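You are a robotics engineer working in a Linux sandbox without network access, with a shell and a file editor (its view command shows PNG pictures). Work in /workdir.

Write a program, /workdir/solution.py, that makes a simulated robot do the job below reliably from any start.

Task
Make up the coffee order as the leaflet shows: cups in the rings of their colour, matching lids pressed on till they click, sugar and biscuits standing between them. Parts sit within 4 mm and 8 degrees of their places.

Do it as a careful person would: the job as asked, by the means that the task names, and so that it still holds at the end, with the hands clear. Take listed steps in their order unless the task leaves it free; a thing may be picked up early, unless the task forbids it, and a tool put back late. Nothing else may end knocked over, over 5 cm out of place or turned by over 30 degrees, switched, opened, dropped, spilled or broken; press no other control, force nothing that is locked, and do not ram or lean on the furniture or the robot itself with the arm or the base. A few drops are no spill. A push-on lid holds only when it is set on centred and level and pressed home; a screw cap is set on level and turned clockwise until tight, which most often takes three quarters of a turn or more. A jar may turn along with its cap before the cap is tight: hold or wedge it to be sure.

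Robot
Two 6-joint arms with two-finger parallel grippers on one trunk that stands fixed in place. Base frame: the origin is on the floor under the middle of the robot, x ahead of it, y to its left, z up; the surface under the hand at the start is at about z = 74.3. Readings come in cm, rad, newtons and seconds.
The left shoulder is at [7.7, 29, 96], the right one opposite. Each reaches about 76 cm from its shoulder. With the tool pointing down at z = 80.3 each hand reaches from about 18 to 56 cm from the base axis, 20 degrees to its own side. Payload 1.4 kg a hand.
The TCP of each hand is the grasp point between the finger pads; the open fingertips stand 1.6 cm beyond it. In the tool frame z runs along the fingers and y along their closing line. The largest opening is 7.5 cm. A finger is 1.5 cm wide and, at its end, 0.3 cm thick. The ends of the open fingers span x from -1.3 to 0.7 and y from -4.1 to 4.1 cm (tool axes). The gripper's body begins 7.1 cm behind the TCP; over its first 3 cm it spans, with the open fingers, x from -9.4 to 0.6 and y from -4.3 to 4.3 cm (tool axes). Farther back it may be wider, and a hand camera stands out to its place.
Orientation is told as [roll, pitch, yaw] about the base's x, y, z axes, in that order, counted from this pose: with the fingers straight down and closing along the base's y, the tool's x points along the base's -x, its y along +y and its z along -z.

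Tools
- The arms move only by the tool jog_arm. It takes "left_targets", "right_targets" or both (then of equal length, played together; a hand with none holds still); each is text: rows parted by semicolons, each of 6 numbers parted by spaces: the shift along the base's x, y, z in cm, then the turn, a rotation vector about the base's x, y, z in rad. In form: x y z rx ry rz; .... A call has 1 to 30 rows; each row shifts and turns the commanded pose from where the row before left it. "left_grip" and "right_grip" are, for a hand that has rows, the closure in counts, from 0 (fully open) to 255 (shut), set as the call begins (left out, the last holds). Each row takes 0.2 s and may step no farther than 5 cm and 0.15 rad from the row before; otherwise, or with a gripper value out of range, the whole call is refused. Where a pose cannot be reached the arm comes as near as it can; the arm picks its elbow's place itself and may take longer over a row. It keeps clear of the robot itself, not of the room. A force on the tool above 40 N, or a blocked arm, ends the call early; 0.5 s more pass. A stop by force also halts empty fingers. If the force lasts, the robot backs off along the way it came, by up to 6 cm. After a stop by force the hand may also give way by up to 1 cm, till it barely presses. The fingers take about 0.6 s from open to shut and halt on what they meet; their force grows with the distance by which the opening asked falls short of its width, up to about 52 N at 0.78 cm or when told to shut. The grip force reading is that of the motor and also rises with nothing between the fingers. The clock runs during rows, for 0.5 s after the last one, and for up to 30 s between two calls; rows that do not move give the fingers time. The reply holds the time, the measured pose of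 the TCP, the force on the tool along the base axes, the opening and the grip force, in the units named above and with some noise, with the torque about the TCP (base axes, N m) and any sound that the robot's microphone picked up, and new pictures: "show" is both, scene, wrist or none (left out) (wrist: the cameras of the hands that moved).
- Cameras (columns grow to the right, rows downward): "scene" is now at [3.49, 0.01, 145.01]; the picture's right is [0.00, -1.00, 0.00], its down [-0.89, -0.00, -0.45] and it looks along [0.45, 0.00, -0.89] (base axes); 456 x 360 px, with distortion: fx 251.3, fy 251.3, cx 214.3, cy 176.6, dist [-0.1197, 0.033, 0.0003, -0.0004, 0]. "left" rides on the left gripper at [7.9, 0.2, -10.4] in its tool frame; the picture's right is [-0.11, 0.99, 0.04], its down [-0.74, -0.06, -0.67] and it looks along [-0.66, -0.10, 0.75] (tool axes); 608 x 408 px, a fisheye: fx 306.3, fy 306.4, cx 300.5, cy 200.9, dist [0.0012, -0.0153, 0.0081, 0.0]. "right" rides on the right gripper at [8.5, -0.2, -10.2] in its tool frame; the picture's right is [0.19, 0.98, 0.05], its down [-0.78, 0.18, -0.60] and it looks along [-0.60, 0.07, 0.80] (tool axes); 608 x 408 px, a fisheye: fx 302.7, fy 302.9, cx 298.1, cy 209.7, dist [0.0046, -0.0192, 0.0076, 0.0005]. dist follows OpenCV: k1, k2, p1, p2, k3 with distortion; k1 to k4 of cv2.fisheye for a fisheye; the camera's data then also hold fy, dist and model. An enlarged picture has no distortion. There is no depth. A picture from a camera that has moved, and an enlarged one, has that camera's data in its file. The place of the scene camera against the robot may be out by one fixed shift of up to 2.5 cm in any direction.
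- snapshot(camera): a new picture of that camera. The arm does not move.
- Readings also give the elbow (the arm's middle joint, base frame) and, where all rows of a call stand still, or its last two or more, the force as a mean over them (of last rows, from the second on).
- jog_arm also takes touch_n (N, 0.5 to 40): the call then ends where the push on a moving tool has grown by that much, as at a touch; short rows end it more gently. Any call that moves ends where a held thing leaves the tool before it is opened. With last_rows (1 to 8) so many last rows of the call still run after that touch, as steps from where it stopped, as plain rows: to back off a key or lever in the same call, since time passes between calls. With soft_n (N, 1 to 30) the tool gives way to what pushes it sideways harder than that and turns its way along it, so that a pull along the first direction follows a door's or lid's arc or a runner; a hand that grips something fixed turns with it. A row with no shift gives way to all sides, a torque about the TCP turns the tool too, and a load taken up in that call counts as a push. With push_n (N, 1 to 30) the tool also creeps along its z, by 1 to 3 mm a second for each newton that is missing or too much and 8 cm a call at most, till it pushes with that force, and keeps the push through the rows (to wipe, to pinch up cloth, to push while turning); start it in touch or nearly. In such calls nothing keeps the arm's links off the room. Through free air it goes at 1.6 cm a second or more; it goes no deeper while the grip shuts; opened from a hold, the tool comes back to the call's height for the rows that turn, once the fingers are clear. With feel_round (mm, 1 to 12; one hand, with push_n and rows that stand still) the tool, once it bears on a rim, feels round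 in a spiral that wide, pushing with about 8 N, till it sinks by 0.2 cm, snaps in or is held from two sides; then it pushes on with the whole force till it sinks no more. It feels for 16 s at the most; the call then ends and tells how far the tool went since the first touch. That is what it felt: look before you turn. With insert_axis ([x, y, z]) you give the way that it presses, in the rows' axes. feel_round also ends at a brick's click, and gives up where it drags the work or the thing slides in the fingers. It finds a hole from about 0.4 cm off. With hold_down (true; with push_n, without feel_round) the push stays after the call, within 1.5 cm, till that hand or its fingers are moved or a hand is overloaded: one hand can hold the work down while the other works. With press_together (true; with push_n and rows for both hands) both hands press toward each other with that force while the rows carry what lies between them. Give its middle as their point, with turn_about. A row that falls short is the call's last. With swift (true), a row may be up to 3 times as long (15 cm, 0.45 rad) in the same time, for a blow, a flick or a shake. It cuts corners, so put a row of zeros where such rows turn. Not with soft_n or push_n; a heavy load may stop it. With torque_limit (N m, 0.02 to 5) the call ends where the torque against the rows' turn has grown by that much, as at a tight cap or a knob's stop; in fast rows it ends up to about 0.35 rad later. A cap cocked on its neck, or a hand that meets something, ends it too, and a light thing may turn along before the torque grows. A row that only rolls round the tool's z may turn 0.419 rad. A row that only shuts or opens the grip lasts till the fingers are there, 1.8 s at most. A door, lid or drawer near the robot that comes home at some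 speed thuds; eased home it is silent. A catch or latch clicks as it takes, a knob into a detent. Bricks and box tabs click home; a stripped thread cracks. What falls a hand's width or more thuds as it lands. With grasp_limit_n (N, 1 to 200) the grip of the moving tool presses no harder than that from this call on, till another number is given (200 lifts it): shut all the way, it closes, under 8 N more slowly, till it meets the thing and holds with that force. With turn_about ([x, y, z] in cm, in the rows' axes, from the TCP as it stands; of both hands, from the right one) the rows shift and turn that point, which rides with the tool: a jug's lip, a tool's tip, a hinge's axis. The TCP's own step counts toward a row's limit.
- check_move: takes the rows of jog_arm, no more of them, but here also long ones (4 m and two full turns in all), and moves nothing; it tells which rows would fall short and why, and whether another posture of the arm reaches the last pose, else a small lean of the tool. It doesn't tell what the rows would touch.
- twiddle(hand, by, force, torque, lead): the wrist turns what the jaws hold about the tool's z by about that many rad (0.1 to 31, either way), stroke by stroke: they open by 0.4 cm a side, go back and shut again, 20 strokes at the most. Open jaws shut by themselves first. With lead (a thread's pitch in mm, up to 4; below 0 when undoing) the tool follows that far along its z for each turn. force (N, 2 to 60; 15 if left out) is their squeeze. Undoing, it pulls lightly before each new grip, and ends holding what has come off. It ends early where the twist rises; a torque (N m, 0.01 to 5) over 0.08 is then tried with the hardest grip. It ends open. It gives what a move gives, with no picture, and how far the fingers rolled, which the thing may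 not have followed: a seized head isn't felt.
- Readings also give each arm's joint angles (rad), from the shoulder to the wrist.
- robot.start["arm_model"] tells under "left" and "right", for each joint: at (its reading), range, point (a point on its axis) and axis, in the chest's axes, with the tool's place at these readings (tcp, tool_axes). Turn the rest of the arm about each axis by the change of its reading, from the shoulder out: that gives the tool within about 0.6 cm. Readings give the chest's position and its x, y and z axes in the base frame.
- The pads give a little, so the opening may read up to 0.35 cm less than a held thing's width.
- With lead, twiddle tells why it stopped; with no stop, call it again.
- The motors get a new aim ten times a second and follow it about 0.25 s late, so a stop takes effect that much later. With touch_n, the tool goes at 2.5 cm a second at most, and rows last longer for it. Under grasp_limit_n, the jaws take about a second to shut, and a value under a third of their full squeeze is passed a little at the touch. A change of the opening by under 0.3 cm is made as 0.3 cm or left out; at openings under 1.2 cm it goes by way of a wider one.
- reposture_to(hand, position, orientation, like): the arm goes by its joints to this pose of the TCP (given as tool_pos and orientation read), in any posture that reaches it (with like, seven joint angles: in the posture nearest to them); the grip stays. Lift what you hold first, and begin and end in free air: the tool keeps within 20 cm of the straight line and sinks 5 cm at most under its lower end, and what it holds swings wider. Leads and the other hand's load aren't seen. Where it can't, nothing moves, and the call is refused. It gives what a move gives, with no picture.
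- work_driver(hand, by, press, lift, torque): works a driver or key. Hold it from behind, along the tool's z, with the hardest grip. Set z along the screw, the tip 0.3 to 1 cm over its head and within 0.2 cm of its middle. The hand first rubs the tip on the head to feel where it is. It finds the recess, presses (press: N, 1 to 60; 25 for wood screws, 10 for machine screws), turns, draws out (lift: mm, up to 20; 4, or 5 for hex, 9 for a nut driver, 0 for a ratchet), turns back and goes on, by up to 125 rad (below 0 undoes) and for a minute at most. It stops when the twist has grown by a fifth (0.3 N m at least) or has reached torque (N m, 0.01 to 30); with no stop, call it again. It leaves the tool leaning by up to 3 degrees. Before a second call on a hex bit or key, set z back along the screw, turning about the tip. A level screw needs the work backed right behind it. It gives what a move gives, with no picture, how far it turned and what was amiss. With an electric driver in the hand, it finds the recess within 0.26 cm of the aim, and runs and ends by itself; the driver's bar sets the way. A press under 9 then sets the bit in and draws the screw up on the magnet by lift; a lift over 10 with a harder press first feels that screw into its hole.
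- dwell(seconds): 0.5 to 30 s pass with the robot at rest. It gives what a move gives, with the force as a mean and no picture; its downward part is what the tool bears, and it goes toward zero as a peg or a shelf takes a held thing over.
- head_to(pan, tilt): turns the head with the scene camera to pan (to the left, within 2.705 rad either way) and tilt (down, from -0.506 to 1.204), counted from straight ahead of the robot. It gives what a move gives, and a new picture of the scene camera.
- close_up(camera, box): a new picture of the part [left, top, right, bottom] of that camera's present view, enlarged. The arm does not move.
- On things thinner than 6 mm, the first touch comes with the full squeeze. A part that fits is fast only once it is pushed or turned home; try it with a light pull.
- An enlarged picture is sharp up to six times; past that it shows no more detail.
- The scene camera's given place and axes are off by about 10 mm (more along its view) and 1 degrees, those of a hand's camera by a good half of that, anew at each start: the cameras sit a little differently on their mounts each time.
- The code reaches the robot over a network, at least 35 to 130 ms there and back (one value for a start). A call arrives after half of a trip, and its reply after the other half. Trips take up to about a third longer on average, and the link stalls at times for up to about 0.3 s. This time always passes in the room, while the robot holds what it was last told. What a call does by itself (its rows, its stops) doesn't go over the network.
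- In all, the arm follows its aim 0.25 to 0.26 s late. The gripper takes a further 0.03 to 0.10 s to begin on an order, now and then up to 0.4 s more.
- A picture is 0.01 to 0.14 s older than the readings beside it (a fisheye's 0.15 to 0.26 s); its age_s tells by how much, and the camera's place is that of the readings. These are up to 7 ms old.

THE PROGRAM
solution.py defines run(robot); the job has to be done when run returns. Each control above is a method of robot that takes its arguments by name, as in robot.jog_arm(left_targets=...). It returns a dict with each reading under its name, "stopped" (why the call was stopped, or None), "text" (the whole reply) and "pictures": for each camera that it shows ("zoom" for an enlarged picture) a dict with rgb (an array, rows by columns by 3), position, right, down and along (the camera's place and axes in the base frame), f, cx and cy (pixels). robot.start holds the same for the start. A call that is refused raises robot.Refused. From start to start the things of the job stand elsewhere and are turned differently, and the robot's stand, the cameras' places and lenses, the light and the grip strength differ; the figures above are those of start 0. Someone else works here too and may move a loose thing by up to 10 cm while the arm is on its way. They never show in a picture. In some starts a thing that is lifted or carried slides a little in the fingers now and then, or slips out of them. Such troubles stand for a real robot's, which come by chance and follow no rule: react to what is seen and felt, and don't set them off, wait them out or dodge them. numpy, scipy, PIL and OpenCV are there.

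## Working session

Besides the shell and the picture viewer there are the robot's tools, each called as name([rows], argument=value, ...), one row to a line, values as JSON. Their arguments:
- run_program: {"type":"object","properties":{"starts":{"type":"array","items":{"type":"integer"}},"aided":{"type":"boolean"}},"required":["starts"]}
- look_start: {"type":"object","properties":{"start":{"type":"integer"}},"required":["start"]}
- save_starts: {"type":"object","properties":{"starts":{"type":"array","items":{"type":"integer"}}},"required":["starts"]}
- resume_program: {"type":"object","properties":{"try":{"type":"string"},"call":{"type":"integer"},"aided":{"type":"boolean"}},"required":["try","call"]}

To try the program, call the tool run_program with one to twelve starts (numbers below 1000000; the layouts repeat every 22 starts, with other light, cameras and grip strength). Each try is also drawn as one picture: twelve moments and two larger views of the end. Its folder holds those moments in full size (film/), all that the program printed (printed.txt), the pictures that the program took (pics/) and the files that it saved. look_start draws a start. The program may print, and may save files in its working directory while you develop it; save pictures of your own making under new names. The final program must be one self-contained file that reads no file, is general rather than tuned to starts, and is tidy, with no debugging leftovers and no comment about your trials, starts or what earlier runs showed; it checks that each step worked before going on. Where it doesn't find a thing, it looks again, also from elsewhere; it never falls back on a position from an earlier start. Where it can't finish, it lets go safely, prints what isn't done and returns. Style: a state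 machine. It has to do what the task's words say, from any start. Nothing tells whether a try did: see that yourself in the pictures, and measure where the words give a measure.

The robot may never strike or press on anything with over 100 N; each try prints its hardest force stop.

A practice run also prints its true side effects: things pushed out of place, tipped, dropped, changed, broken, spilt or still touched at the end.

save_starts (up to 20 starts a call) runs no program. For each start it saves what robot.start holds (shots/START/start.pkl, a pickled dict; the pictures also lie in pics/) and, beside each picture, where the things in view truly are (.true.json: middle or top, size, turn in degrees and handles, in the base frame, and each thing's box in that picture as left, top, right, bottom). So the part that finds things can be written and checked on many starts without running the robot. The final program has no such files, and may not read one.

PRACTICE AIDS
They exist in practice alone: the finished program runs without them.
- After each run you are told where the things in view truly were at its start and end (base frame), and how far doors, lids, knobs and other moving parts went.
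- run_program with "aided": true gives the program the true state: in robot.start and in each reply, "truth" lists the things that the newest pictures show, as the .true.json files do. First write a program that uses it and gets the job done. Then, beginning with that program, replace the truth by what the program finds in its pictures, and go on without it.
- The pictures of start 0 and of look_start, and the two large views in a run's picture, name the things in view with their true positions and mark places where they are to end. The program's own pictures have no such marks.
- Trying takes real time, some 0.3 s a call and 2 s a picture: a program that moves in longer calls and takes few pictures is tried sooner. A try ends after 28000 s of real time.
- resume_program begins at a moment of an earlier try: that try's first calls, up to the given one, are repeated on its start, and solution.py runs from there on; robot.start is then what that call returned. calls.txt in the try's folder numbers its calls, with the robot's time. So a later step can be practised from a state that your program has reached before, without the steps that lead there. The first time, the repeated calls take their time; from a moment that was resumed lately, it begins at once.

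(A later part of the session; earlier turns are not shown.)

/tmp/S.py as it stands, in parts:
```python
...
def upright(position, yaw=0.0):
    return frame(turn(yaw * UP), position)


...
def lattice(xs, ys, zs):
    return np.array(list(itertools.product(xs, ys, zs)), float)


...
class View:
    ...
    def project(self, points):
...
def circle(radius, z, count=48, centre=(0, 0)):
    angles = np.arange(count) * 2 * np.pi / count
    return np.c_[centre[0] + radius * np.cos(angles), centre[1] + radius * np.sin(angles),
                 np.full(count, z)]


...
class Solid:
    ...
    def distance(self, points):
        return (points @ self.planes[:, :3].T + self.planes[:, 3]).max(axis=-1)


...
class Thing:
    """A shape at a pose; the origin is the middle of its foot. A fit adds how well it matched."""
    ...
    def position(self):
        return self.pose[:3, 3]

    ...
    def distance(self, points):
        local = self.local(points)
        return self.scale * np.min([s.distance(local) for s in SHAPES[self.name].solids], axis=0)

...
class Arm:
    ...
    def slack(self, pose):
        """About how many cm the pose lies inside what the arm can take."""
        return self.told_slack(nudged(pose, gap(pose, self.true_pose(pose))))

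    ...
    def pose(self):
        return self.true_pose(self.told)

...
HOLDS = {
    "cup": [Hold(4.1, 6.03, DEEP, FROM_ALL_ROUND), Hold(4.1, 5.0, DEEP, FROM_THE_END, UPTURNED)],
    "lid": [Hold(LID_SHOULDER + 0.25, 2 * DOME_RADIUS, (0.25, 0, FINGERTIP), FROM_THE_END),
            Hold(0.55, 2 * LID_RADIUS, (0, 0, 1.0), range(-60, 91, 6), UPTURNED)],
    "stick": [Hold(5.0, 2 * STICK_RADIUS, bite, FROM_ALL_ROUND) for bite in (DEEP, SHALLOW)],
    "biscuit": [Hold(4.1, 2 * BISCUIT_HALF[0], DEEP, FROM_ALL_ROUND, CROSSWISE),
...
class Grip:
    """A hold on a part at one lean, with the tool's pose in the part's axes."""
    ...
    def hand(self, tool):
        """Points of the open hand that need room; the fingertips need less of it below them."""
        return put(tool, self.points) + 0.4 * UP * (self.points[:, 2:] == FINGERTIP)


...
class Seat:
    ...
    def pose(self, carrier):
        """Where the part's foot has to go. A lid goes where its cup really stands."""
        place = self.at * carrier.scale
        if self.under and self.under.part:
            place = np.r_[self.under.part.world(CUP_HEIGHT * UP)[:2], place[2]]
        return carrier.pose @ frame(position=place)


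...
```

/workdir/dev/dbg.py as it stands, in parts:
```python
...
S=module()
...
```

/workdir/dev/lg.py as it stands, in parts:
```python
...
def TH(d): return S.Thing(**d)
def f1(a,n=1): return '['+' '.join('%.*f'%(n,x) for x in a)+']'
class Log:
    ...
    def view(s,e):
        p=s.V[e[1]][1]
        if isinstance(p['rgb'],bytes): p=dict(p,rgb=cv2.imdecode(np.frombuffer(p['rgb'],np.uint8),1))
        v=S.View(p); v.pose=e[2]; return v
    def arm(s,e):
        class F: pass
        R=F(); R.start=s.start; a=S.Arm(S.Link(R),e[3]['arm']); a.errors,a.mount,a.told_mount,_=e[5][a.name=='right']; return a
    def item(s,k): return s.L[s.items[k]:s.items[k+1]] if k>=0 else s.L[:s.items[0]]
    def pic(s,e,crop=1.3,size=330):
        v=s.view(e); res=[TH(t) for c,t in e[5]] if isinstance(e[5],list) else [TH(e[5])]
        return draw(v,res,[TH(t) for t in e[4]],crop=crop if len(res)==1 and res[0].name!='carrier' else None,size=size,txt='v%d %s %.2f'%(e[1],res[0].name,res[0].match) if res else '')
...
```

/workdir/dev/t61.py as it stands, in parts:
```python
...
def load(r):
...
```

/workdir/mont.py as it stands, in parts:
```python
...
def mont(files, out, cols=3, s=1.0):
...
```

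View /workdir/v/a.png

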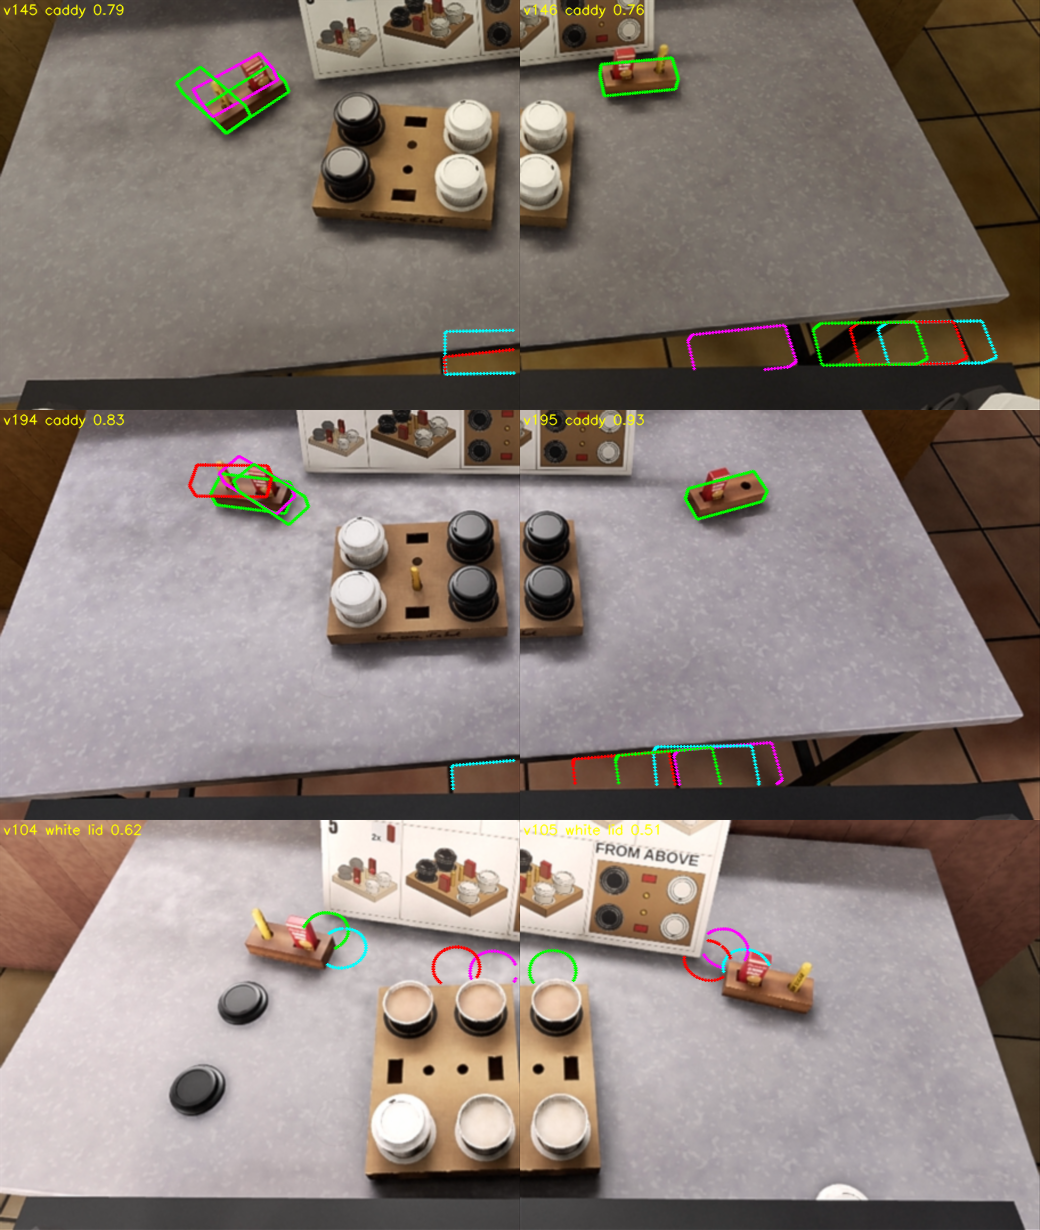

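```bash
cd /workdir/dev && export OMP_NUM_THREADS=1 && ls ../runs/032_start315/film && cat > t112.py <<'EOF'
from lg import *
g=Log('32:315'); i=[j for j,e in enumerate(g.L) if e[0]=='state' and e[2]=='choose' and e[1]==385][0]
E=[e for e in g.L[i-22:i] if e[0]=='scan' and e[3]['name']=='white lid'][-3:]
ims=[g.pic(e,size=500) for e in E]
fs=sorted(glob.glob(g.dir+'/film/*'))
for f in (fs[3],fs[-2],fs[-1]):
    I=cv2.imread(f); ims.append(cv2.resize(I,(500,int(500*I.shape[0]/I.shape[1])),interpolation=cv2.INTER_AREA))
mont(ims,'/workdir/v/a.png',3)
EOF
python3 t112.py
```

```text
00_0s.png
01_35s.png
02_79s.png
03_134s.png
04_193s.png
05_275s.png
06_380s.png
07_528s.png
08_694s.png
09_863s.png
10_1009s.png
11_1122s.png
```

View /workdir/v/a.png

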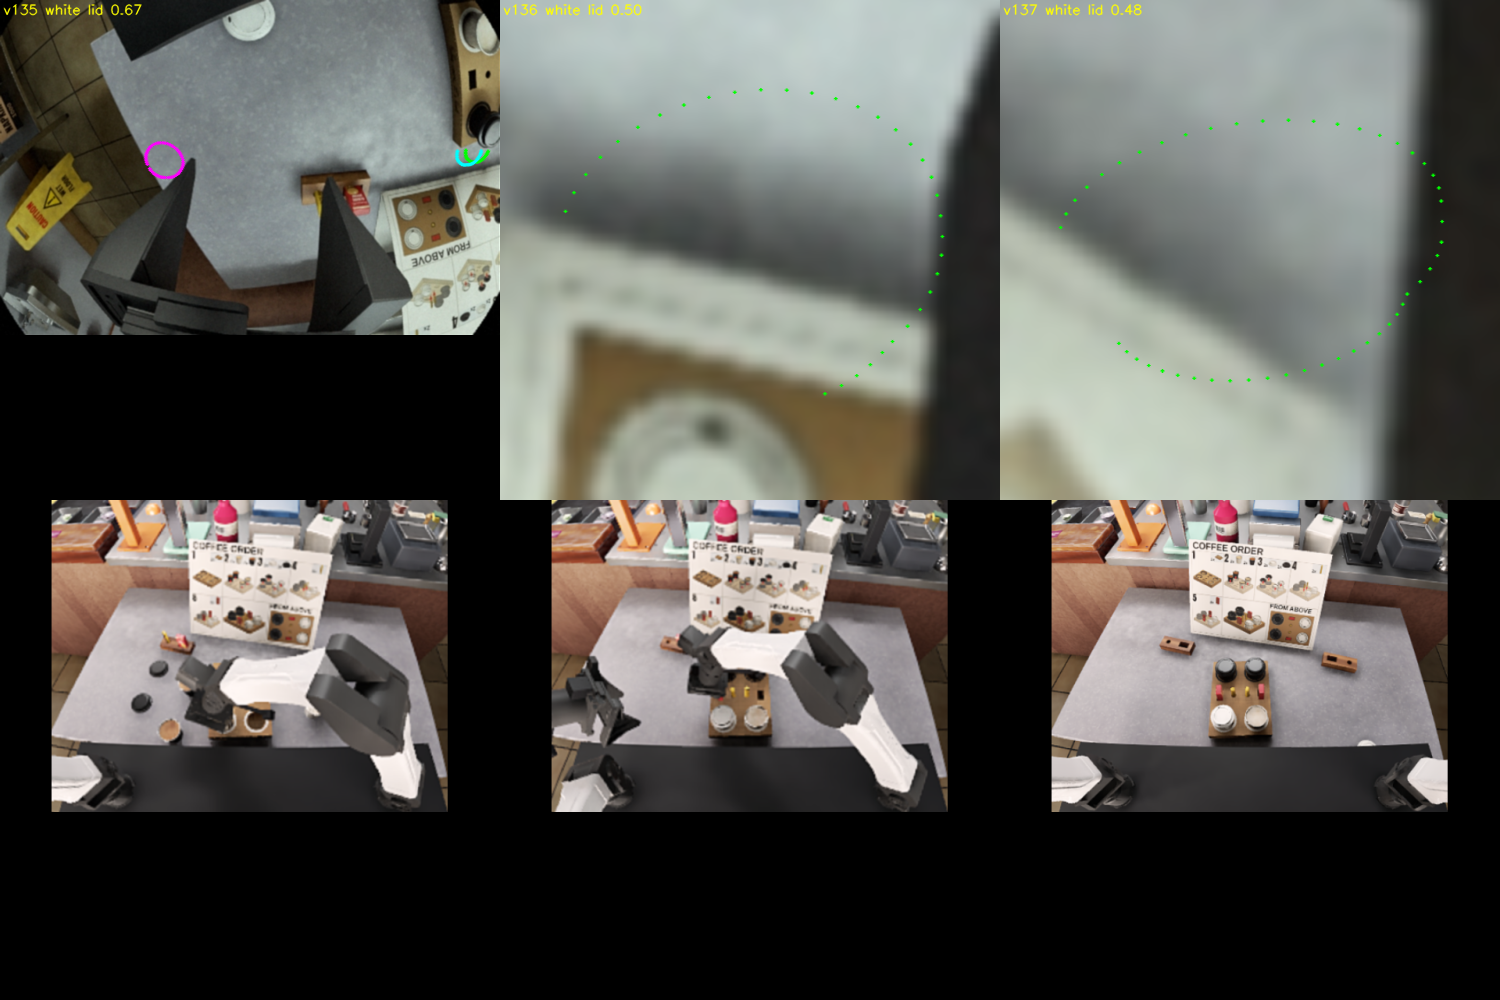

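```bash
cd /workdir/dev && export OMP_NUM_THREADS=1 && cat > t113.py <<'EOF'
from lg import *
g=Log('32:315'); i=[j for j,e in enumerate(g.L) if e[0]=='state' and e[2]=='choose' and e[1]==385][0]
e=g.L[i]; car=TH(e[4]); print(car.position,car.scale)
E=[e for e in g.L[i-22:i] if e[0]=='scan' and e[3]['name']=='white lid']
ims=[]
for x in E[-6:]:
    v=g.view(x); I=np.ascontiguousarray(np.clip(255*(np.maximum(v.rgb,0)/255)**.6,0,255).astype(np.uint8)[...,::-1])
    for z,col in((85.3,(0,255,0)),(83.3,(0,255,255)),(80.3,(0,0,255)),(car.position[2],(255,0,0))):
        for u in v.project(S.lattice((16.9,),np.arange(-43.8,44,2),(z,))): cv2.circle(I,(int(u[0]),int(u[1])),1,col,-1)
    ims.append(I)
mont(ims[:2]+ims[3:5],'/workdir/v/a.png',2)
a=g.arm(g.item(5)[0])
lid=S.Thing('white lid',S.upright((17.3,-32.4,car.position[2])),car.scale)
st=S.Thing('robot stand',np.eye(4))
for lean in range(-48,55,6):
    gr=S.Grip(lid,S.HOLDS['lid'][0],lean,1); row=[]
    for tw in range(-120,121,20):
        t=lid.pose@S.upright((0,0,0),tw*S.DEG)@gr.tool; h=gr.hand(t); h=h[h[:,2]>82.5]
        row.append('%5.1f/%4.1f'%(a.slack(t),st.distance(h).min()))
    print('%3d'%lean,*row)
EOF
python3 t113.py
```

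```text
[33.75  4.4  73.67] 0.9968343629680034
-48   4.1/-1.2   4.1/-1.2   4.2/ 0.7   4.2/ 2.6   4.2/ 3.2   4.3/ 3.2   4.2/ 3.7   4.2/ 3.2   4.2/ 3.2   4.1/ 2.6   4.0/ 0.7   3.0/-1.2   2.0/-1.2
-42   4.2/-0.4   4.3/-0.4   4.4/ 0.8   4.4/ 2.3   4.4/ 3.4   4.4/ 3.4   4.4/ 3.4   4.4/ 3.4   4.3/ 3.4   4.3/ 2.3   3.8/ 0.8   3.3/-0.4   2.7/-0.4
-36   4.0/ 0.3   4.3/ 0.3   4.3/ 0.6   4.4/ 2.1   4.4/ 2.7   4.5/ 3.4   4.4/ 3.5   4.1/ 3.4   3.9/ 2.7   3.7/ 2.1   3.7/ 0.6   3.7/ 0.3   1.7/ 0.3
-30   3.2/ 0.9   4.0/ 0.9   4.1/ 0.9   4.1/ 1.9   3.5/ 2.8   3.0/ 2.9   2.7/ 2.9   2.6/ 2.9   2.8/ 2.8   3.2/ 1.9   3.7/ 0.9   3.1/ 0.9   0.9/ 0.9
-24   2.4/ 1.4   3.6/ 1.4   3.8/ 1.4   3.2/ 1.8   2.1/ 2.2   1.3/ 2.5   1.0/ 3.0   1.1/ 2.5   1.8/ 2.2   2.8/ 1.8   3.5/ 1.4   2.3/ 1.4   0.3/ 1.4
-18   1.8/-2.7   3.1/-2.7   3.2/-2.7   2.5/-2.7   0.9/-2.1  -0.3/ 0.2  -0.7/ 2.3  -0.2/ 0.2   1.1/-2.1   2.8/-2.7   2.9/-2.7   1.7/-2.7  -0.1/-2.7
-12   1.3/-2.6   2.3/-2.6   2.5/-2.6   2.1/-2.6  -0.1/-2.6  -1.8/-0.6  -2.3/ 1.7  -1.3/-0.6   0.7/-2.6   2.3/-2.6   2.1/-2.6   1.3/-2.6  -0.3/-2.6
 -6   1.1/-2.6   1.5/-2.6   1.5/-2.6   1.7/-2.6  -0.8/-2.6  -3.1/-1.4  -3.7/ 0.9  -2.1/-1.4   0.5/-2.6   1.4/-2.6   1.2/-2.6   0.9/-2.6  -0.1/-2.6
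  0   1.0/-2.7   1.6/-2.7   0.5/-2.7   0.6/-2.7  -1.3/-2.7  -4.3/-2.2  -5.1/ 0.1  -2.7/-2.2   0.5/-2.7   0.3/-2.7   0.1/-2.7  -0.1/-2.7   0.3/-2.7
  6   1.2/-2.7   1.5/-2.7  -0.6/-2.7  -0.5/-2.7  -1.5/-2.7  -5.1/-2.7  -6.2/-0.8  -2.9/-2.7  -0.6/-2.7  -0.8/-2.7  -1.1/-2.7  -0.0/-2.7   0.0/-2.7
 12   1.5/-2.4   1.4/-2.4  -1.8/-2.4  -1.7/-2.3  -1.6/-1.7  -5.5/-1.7  -6.8/-1.7  -2.9/-1.7  -1.8/-1.7  -2.0/-2.3  -2.3/-2.4   0.1/-2.4  -1.7/-2.4
 18  -0.2/-1.9   1.6/-1.9  -2.4/-2.6  -3.0/-2.6  -2.9/-2.6  -5.5/-2.6  -6.7/-2.6  -3.0/-2.6  -3.2/-2.6  -3.4/-2.2  -3.5/-1.9   0.2/-1.9  -3.2/-1.9
 24  -2.0/-1.6   1.9/-1.6  -2.7/-2.8  -4.4/-2.8  -4.4/-2.8  -5.2/-2.8  -6.2/-2.8  -4.5/-2.8  -4.6/-2.8  -4.7/-1.9  -4.3/-1.6  -0.9/-1.6  -4.6/-1.6
 30  -3.6/-1.3   0.1/-1.3  -2.8/-2.5  -5.9/-2.5  -5.9/-2.5  -5.9/-2.5  -5.9/-2.5  -6.0/-2.5  -6.1/-2.5  -6.1/-2.1  -4.4/-1.3  -2.5/-1.3  -5.7/-1.3
 36  -5.1/-1.3  -1.8/-1.3  -2.9/-2.0  -7.4/-2.0  -7.5/-2.0  -7.5/-2.0  -7.6/-2.0  -7.6/-2.0  -7.6/-2.0  -7.6/-2.0  -4.5/-2.0  -4.0/-1.3  -6.7/-1.3
 42  -6.5/-1.4  -3.7/-1.4  -3.0/-1.7  -8.0/-1.7  -9.0/-1.7  -9.1/-1.7  -9.2/-1.7  -9.1/-1.7  -9.0/-1.7  -9.0/-1.7  -4.5/-1.7  -5.3/-1.4  -7.6/-1.4
 48  -7.7/-1.7  -5.4/-1.7  -3.0/-2.3  -8.0/-2.7 -10.5/-2.7 -10.7/-2.7 -10.8/-2.7 -10.5/-2.7 -10.4/-2.7  -9.3/-2.7  -4.5/-1.9  -6.5/-1.7  -8.4/-1.7
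 54  -8.8/-2.0  -7.0/-2.0  -4.6/-2.0  -7.9/-2.0 -11.9/-2.0 -11.9/-2.0 -11.9/-2.0 -11.9/-2.0 -11.9/-2.0  -9.2/-2.0  -5.7/-2.0  -7.6/-2.0  -9.2/-2.0
```

View /workdir/v/a.png

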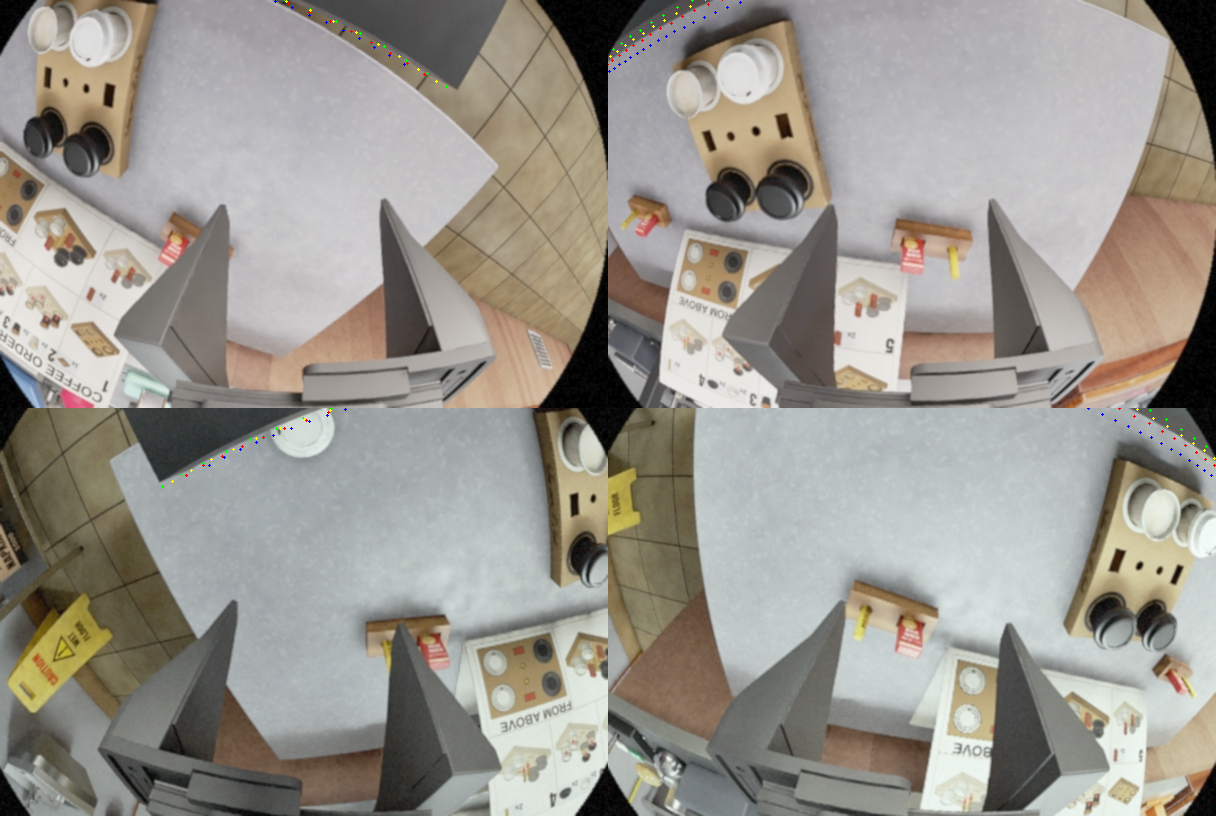

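```bash
cd /workdir/dev && export OMP_NUM_THREADS=1 && cat > t114.py <<'EOF'
from lg import *
n=0
for d in sorted(glob.glob('/workdir/runs/0*/log.pkl')):
    r,s=re.match(r'.*/(\d+)_start(\d+)/',d).groups()
    if int(r)<9: continue
    try: L=pickle.load(open(d,'rb'))[0]
    except Exception: continue
    St=[e for e in L if e[0]=='state' and len(e)>6]
    if sum(e[2]=='approach' for e in St)>8: n+=1
    for i,e in enumerate(St[:-3]):
        if e[2]=='approach' and St[i+1][2]=='back_off' and St[i+3][2]=='choose':
            p=e[3]['part']; old=[t['pose'][:2,3] for t in e[6] if t['name']==p['name']]
            new=[t['pose'][:2,3] for t in St[i+3][6] if t['name']==p['name'] and min(S.norm(t['pose'][:2,3]-o) for o in old)>1]
            print(r,s,p['name'],f1(p['pose'][:2,3],0),[f1(x,0)+' %.1f'%S.norm(x-p['pose'][:2,3]) for x in new],end=' | ')
print(n)
EOF
python3 t114.py; grep -l "Planner" *.py
```

```text
012 22 sugar stick [53 -33] [] | 012 22 sugar stick [52 -33] [] | 012 22 sugar stick [55 22] [] | 012 23 sugar stick [56 36] [] | 012 23 sugar stick [56 36] [] | 012 23 sugar stick [63 -16] [] | 012 23 sugar stick [62 -16] [] | 012 25 white cup [43 -19] ['[39 -14] 6.6'] | 017 88 white lid [25 -34] ['[34 -36] 9.5'] | 017 89 white cup [33 -16] ['[30 -21] 5.5'] | 017 90 white lid [67 -12] [] | 017 90 biscuit [35 6] [] | 017 92 white lid [24 -35] ['[29 -33] 5.2'] | 017 93 black lid [32 39] ['[26 33] 8.4'] | 017 94 white cup [31 -19] ['[39 -18] 8.2'] | 017 95 white cup [55 -2] ['[32 -17] 28.3'] | 017 95 white cup [32 -17] [] | 018 110 black lid [33 34] ['[28 41] 8.9'] | 018 112 white cup [40 -13] ['[46 -14] 7.0'] | 018 112 white cup [23 -48] ['[45 14] 65.3'] | 018 115 black lid [32 38] ['[39 43] 8.0'] | 018 116 white cup [47 -24] ['[51 -20] 5.2'] | 018 118 black lid [33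 39] ['[38 43] 6.7'] | 018 8 white lid [45 -13] ['[63 -0] 22.3'] | 018 8 white lid [63 -0] [] | 018 8 white lid [58 -17] [] | 018 8 white lid [68 -9] ['[61 -24] 16.4'] | 018 8 white lid [61 -24] [] | 018 8 white lid [69 -4] [] | 019 134 white cup [40 -13] ['[35 -9] 6.4'] | 019 135 white lid [39 -34] ['[35 -25] 9.8'] | 019 139 white cup [30 -18] ['[29 -12] 6.1'] | 019 141 white lid [32 29] ['[35 -28] 56.9'] | 020 158 white lid [24 -35] ['[61 -10] 44.8'] | 020 158 white lid [61 -10] ['[63 -6] 4.8'] | 020 158 white lid [63 -6] [] | 020 158 white lid [65 -28] [] | 021 160 black cup [43 21] ['[42 15] 5.7'] | 021 176 white cup [30 -21] ['[24 -25] 7.3'] | 022 179 black lid [50 27] ['[45 27] 5.8'] | 022 180 white cup [25 -19] ['[22 -15] 5.0'] | 022 183 white cup [30 -18] ['[36 -21] 7.1'] | 022 185 black cup [42 25] ['[35 22] 7.4'] | 023 199 black lid [33 36] ['[40 38] 7.9'] | 023 205 black lid [44 33] ['[44 42] 9.2'] | 024 220 black lid [45 31] ['[38 26] 8.6'] | 032 309 white lid [51 -28] ['[57 -32] 7.3'] | 032 315 white lid [26 -31] [] | 032 38 white lid [36 -33] ['[43 -30] 7.9'] | 94
t27.py
t58.py
```

```bash
cd /workdir/dev && export OMP_NUM_THREADS=1 && cat t58.py | head -40; ls -d ../runs/02[2-4]_* | sed 's/.*start//' | awk '{printf "%s(%d) ", $1, $1%22}'; cat ../parts/1_base.py
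```

```text
from t52 import *
R=pickle.load(open('/tmp/loc_all.pkl','rb')); R.update(pickle.load(open('/tmp/loc.pkl','rb')))
st=pickle.load(open(glob.glob('/workdir/shots/0/start.pkl')[0],'rb'))
class F: start=st
L=S.Link(F); arms=[S.Arm(L,n) for n in('left','right')]
def desc(p):
    if p.merit<=0: return 'NONE %.1f'%p.merit
    return '%s m%.1f rel%.0f w%.0f/%.0f->t%.0f%s'%(p.arm.name[0],p.merit,np.degrees(np.arccos(-p.grip.tool[2,2])),np.degrees(np.arccos(-p.grasp[2,2])),np.degrees(np.arccos(-p.release[2,2])),np.degrees(S.tilt_of(p.goal)),' HO' if p.hands_over else '')
def one(i):
    c=C[i]; f=TH(R[i]); th=[TH(t) for t in c['things']]+[f]
    if f.stands(): return None
    t0=time.time(); P=S.Planner(arms,th[0],th); p=P.stand_up(f); s='%d %s t%.0f: %s (%.0fs)'%(i,f.kind,np.degrees(S.tilt_of(f.pose)),desc(p),time.time()-t0)
    if p.hands_over:
        g=S.replace(f,pose=p.goal); Q=P.with_swap(f,g); T=p.release; h=p.grip.width/2
        Q.things+=[S.Thing("left finger",S.shifted(T,h*T[:3,1])),S.Thing("right finger",S.shifted(T,-h*T[:3,1])),S.Thing('palm',T)]
        q=Q.move(g,Q.rests(g),[a for a in arms if a is not p.arm]); s+=' then '+desc(q)
        if q.merit>0: s+=' cross %.0f'%np.degrees(np.arccos(abs(q.grasp[:3,1]@T[:3,1])))
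    return s
if __name__=='__main__':
    with Pool(2) as P: print('\n'.join(x for x in P.map(one,[int(x) for x in sys.argv[1:]] or range(len(C)),1) if x))
161(7) 176(0) 179(3) 180(4) 181(5) 182(6) 183(7) 184(8) 185(9) 95(7) 198(0) 199(1) 200(2) 201(3) 202(4) 203(5) 204(6) 205(7) 206(8) 207(9) 95(7) 205(7) 220(0) 223(3) 225(5) 227(7) 228(8) 249(7) 95(7) """Make up the coffee order: cups, lids, sugar sticks and biscuits go into the carrier.

Every thing is found by fitting its outline to the edges in a picture. The arms and the
cameras are first calibrated against the pattern on the carrier; from then on all poses
are 4 x 4 matrices in that calibrated frame. Lengths are in cm and angles in rad.
"""
import copy
import itertools
from collections import Counter
from dataclasses import dataclass, replace
from enum import Enum, auto

import cv2
import numpy as np
from numpy.linalg import inv, norm
from scipy.optimize import least_squares
from scipy.spatial import ConvexHull
from scipy.spatial.transform import Rotation

DEG = np.pi / 180
UP = np.array([0.0, 0.0, 1.0])
FINGERS_DOWN = np.diag([-1.0, 1.0, -1.0])


# ---------------------------------------------------------------- poses

def frame(rotation=np.eye(3), position=(0, 0, 0)):
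    pose = np.eye(4)
    pose[:3, :3], pose[:3, 3] = rotation, position
    return pose


def turn(vector):
    return cv2.Rodrigues(np.array(vector, float))[0]


def upright(position, yaw=0.0):
    return frame(turn(yaw * UP), position)


def nudged(pose, step):
    """The pose shifted by step[:3] and turned about its own origin by step[3:]."""
    return frame(turn(step[3:]) @ pose[:3, :3], pose[:3, 3] + step[:3])


def shifted(pose, shift):
    return frame(pose[:3, :3], pose[:3, 3] + shift)


def gap(goal, pose):
    """The step that takes pose to goal."""
    rotation = Rotation.from_matrix(goal[:3, :3] @ pose[:3, :3].T)
    return np.r_[goal[:3, 3] - pose[:3, 3], rotation.as_rotvec()]


def put(pose, points):
    return np.asarray(points, float) @ pose[:3, :3].T + pose[:3, 3]


def unit(vectors):
    return vectors / np.maximum(norm(vectors, axis=-1, keepdims=True), 1e-12)


def bearing(vector):
    return np.arctan2(vector[1], vector[0])


def yaw_of(pose):
    return bearing(pose[:, 0])


def tilt_of(pose):
    return np.arccos(np.clip(pose[2, 2], -1, 1))


def wrapped(angle, period=2 * np.pi):
    return (angle + period / 2) % period - period / 2


def tool_axes(heading, lean, roll=0.0):
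    """The fingers point down, leaning toward the heading, and close across it."""
    return turn([0, 0, heading]) @ turn([0, -lean, 0]) @ turn([roll, 0, 0]) @ FINGERS_DOWN


def lattice(xs, ys, zs):
    return np.array(list(itertools.product(xs, ys, zs)), float)


# ---------------------------------------------------------------- pictures

class View:
    """A picture with its lens and the pose of its camera."""

    def __init__(self, picture):
        self.rgb = cv2.GaussianBlur(np.asarray(picture["rgb"], np.float32), (0, 0), 0.7)
        self.size = np.array(self.rgb.shape[1::-1])
        axes = np.array([picture["right"], picture["down"], picture["along"]]).T
        self.told = self.pose = frame(Rotation.from_matrix(axes).as_matrix(), picture["position"])
        self.focal = np.array([picture["f"], picture.get("fy", picture["f"])])
        self.centre = np.array([picture["cx"], picture["cy"]])
        self.fisheye = picture.get("model") == "fisheye"
        self.dist = picture.get("dist", np.zeros(4))
        self.gradients = {}

    def shifted(self, shift):
        view = copy.copy(self)
        view.pose = shifted(self.pose, shift)
        return view

    def minus(self, other):
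        view = copy.copy(self)
        view.rgb, view.gradients = self.rgb - other.rgb, {}
        return view

    def ray(self, pixel):
        """The direction in which a pixel of an enlarged picture looks."""
        return self.pose[:3, :3] @ unit(np.r_[(pixel - self.centre) / self.focal, 1])

    def project(self, points):
        local = (np.asarray(points, float) - self.pose[:3, 3]) @ self.pose[:3, :3]
        k = self.dist
        if self.fisheye:
            radius = norm(local[..., :2], axis=-1, keepdims=True) + 1e-9
            angle = np.arctan2(radius, local[..., 2:])
            flat = local[..., :2] / radius * angle * np.polyval([*k[3::-1], 1], angle ** 2)
        else:
            flat = local[..., :2] / np.maximum(local[..., 2:], 0.1)
            if k[0]:
                flat = flat * np.polyval([k[1], k[0], 1], (flat ** 2).sum(axis=-1, keepdims=True))
        return flat * self.focal + self.centre

    def shows(self, pixels, border=3):
        return np.all((pixels > border) & (pixels < self.size - 1 - border), axis=-1)

    def pixels_per_cm(self, point):
        return self.focal[0] / norm(point - self.pose[:3, 3], axis=-1)

    def sample(self, pixels, image=None):
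        """Values of the picture, or of an image like it, at a 2-D array of pixels."""
        image = self.rgb if image is None else image
        return cv2.remap(image, pixels.astype(np.float32), None, cv2.INTER_LINEAR,
                         borderMode=cv2.BORDER_REPLICATE)

    def gradient(self, blur):
        """Colour steps across columns and across rows, spread over so many pixels."""
        blur = max(1, round(blur))
        if blur not in self.gradients:
            soft = cv2.GaussianBlur(self.rgb, (0, 0), blur)
            self.gradients[blur] = [np.gradient(soft, axis=axis) * 2.5 * blur for axis in (1, 0)]
        return self.gradients[blur]

    def box_round(self, points):
        pixels = self.project(points)
        low = np.clip(pixels.min(axis=0), 0, self.size - 40)
        high = np.clip(pixels.max(axis=0), low + 40, self.size)
        return [float(value) for value in (*low, *high)]
```

```bash
cd /workdir/dev && export OMP_NUM_THREADS=1 && cat > t115.py <<'EOF'
from lg import *
from collections import defaultdict
T=defaultdict(list); Fa=defaultdict(list)
for d in sorted(glob.glob('/workdir/runs/0*/log.pkl')):
    r,s=re.match(r'.*/(\d+)_start(\d+)/',d).groups()
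    if int(r) not in(22,23,24,26,27,28,32): continue
    L=pickle.load(open(d,'rb'))[0]
    first=[e for e in L if e[0]=='state' and e[2]=='choose'][0][6]
    best=defaultdict(dict); st=None; n=0; fa={}
    for e in L:
        if e[0]=='state':
            st=e[2]; n+=1
            if st=='grasp': first=first+[e[3]['part']]
    for e in L:
        if e[0]=='state': st=e[2]; n+=1
        if e[0]=='scan' and st=='survey':
            for c,t in e[5]:
                k=[i for i,u in enumerate(first) if u['name'].split()[-1]==t['name'].split()[-1] and S.norm(u['pose'][:2,3]-t['pose'][:2,3])<(5 if t['name']=='caddy' else 2.5)]
                if k:
                    if first[k[0]]['name']==t['name']: best[k[0]][n]=max(c,best[k[0]].get(n,0))
                elif c>fa.get(t['name'],(0,))[0]: fa[t['name']]=(round(c,2),r+':'+s+f1(t['pose'][:2,3],0))
    for k,b in best.items():
        v=list(b.values()); T[first[k]['name']].append((round(min(v) if first[k]['name']=='caddy' else v[0],2),r+':'+s))
    for k,v in fa.items(): Fa[k].append(v)
for k in T:
    print(k,len(T[k]),'TRUE',*['%.2f@%s'%x for x in sorted(T[k])[:5]]); print('    FALSE',*['%.2f@%s'%x for x in sorted(Fa[k])[::-1][:12 if k=='caddy' else 5]])
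EOF
python3 t115.py
```

```text
caddy 122 TRUE 0.19@022:161 0.25@023:207 0.26@022:185 0.30@023:202 0.39@027:16
    FALSE 0.52@032:36[19 -2] 0.51@032:309[20 -1] 0.51@028:200[20 -1] 0.50@027:200[20 -1] 0.50@026:200[20 -1] 0.50@023:200[20 -1] 0.48@032:313[20 -2] 0.47@024:225[20 -3] 0.44@022:181[20 -3] 0.43@032:310[20 -1] 0.43@023:199[19 -2] 0.39@032:34[22 45]
black cup 125 TRUE 0.52@026:95 0.53@028:95 0.53@032:34 0.54@022:182 0.54@026:223
    FALSE 0.47@022:95[41 30] 0.44@032:36[53 30] 0.44@023:199[36 1] 0.43@032:314[51 25] 0.43@024:95[24 -29]
black lid 128 TRUE 0.23@024:249 0.71@032:314 0.74@022:184 0.80@023:204 0.84@023:204
    FALSE 0.48@024:223[40 -20] 0.46@022:179[56 15] 0.43@032:314[49 15] 0.43@028:223[56 15] 0.43@027:95[24 -19]
white cup 124 TRUE 0.45@027:95 0.48@023:95 0.54@024:95 0.54@026:95 0.56@028:95
    FALSE 0.50@022:176[52 22] 0.47@032:313[59 35] 0.47@024:223[63 30] 0.46@028:223[62 27] 0.46@026:95[55 -2]
white lid 124 TRUE 0.60@024:228 0.61@024:220 0.61@026:228 0.62@024:228 0.63@026:16
    FALSE 0.58@027:95[40 -19] 0.51@024:223[40 -20] 0.50@022:179[56 15] 0.46@028:95[24 -19] 0.45@022:95[24 -19]
biscuit 122 TRUE 0.41@023:202 0.47@026:14 0.47@028:14 0.48@027:14 0.49@023:202
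    FALSE 0.12@032:34[62 32] 0.12@032:313[20 2] 0.11@032:36[53 39] 0.11@032:314[62 26] 0.10@032:310[55 34]
sugar stick 122 TRUE 0.44@028:14 0.45@023:202 0.45@026:14 0.46@027:14 0.54@023:202
    FALSE 0.15@023:201[65 -17] 0.14@022:185[51 20] 0.12@032:314[63 19] 0.11@032:310[57 28] 0.10@027:223[65 -17]
```

```bash
cd /workdir/dev && export OMP_NUM_THREADS=1 && cat > t116.py <<'EOF'
from lg import *
ims=[]
for r in ('22:161','23:207','22:185','23:202','27:16','32:34'):
    g=Log(r); first=[t for t in [e for e in g.L if e[0]=='state' and e[2]=='choose'][0][6] if t['name']=='caddy']; R=[]
    for e in g.L:
        if e[0]=='state': st=e[2]
        if e[0]=='scan' and st=='survey' and e[3]['name']=='caddy':
            R.append((max([c for c,t in e[5] if min(S.norm(u['pose'][:2,3]-t['pose'][:2,3]) for u in first)<5]+[0]),e))
    print(r,[round(float(x[0]),2) for x in R]); e=min(R,key=lambda x:x[0])[1]
    if r=='32:34': e=max(R,key=lambda x:max([c for c,t in x[1][5] if t['pose'][1,3]>40]+[0]))[1]
    print('   ',[(round(float(c),2),round(float(t['match']),2),f1(t['pose'][:2,3],0)) for c,t in e[5]])
    ims.append(g.pic(e,size=480))
mont(ims,'/workdir/v/a.png',3)
EOF
python3 t116.py
```

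```text
22:161 [0.62, 0.67, 0.62, 0.67, 0.6, 0.67, 0.62, 0.66, 0.62, 0.67, 0.59, 0.7, 0.62, 0.67, 0.61, 0.7, 0.61, 0.66, 0.61, 0.19, 0.64, 0.68, 0.64, 0.85, 0.63, 0.95, 0.89, 0.95]
    [(0.07, 0.34, '[47 -29]'), (0.19, 0.42, '[47 -27]'), (0.05, 0.24, '[51 -28]'), (0.06, 0.25, '[45 -34]'), (0.01, 0.17, '[43 -32]')]
23:207 [0.52, 0.35, 0.54, 0.35, 0.5, 0.25, 0.52, 0.47, 0.51, 0.47, 0.49, 0.46, 0.49, 0.46, 0.48, 0.45, 0.49, 0.46, 0.48, 0.51, 0.63, 0.52, 0.63, 0.81, 0.7, 0.78]
    [(0.25, 0.41, '[53 -23]'), (0.13, 0.49, '[55 -25]'), (0.1, 0.3, '[51 -20]')]
22:185 [0.65, 0.26, 0.67, 0.51, 0.65, 0.52, 0.68, 0.52, 0.67, 0.52, 0.63, 0.5, 0.62, 0.51, 0.64, 0.53, 0.65, 0.53, 0.61, 0.52, 0.62, 0.57, 0.77, 0.57, 0.79, 0.95, 0.89, 0.95]
    [(0.26, 0.4, '[54 -23]'), (0.12, 0.41, '[55 -26]'), (0.12, 0.37, '[51 -20]'), (0.12, 0.36, '[47 -18]'), (0.1, 0.29, '[56 -28]')]
23:202 [0.53, 0.32, 0.52, 0.31, 0.54, 0.31, 0.52, 0.32, 0.57, 0.31, 0.55, 0.31, 0.56, 0.32, 0.56, 0.32, 0.55, 0.31, 0.55, 0.3, 0.58, 0.31, 0.55, 0.31, 0.69, 0.3, 0.72, 0.65]
    [(0.3, 0.57, '[55 -29]'), (0.08, 0.23, '[54 -26]'), (0.04, 0.18, '[55 -32]'), (0.11, 0.37, '[60 -31]'), (0.05, 0.25, '[53 -31]')]
27:16 [0.44, 0.39, 0.44, 0.43]
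    [(0.39, 0.66, '[57 -19]'), (0.07, 0.42, '[62 -17]'), (0.06, 0.34, '[57 -15]'), (0.08, 0.33, '[60 -20]'), (0.08, 0.31, '[62 -13]')]
32:34 [0.53, 0.66, 0.51, 0.65, 0.5, 0.65, 0.5, 0.66, 0.51, 0.67, 0.49, 0.65, 0.51, 0.68, 0.49, 0.66, 0.49, 0.67, 0.49, 0.7, 0.61, 0.71, 0.9, 0.7, 0.91, 0.96]
    [(0.51, 0.82, '[62 28]'), (0.27, 0.55, '[22 44]'), (0.18, 0.54, '[22 38]'), (0.39, 0.66, '[22 45]'), (0.26, 0.58, '[22 49]')]
```

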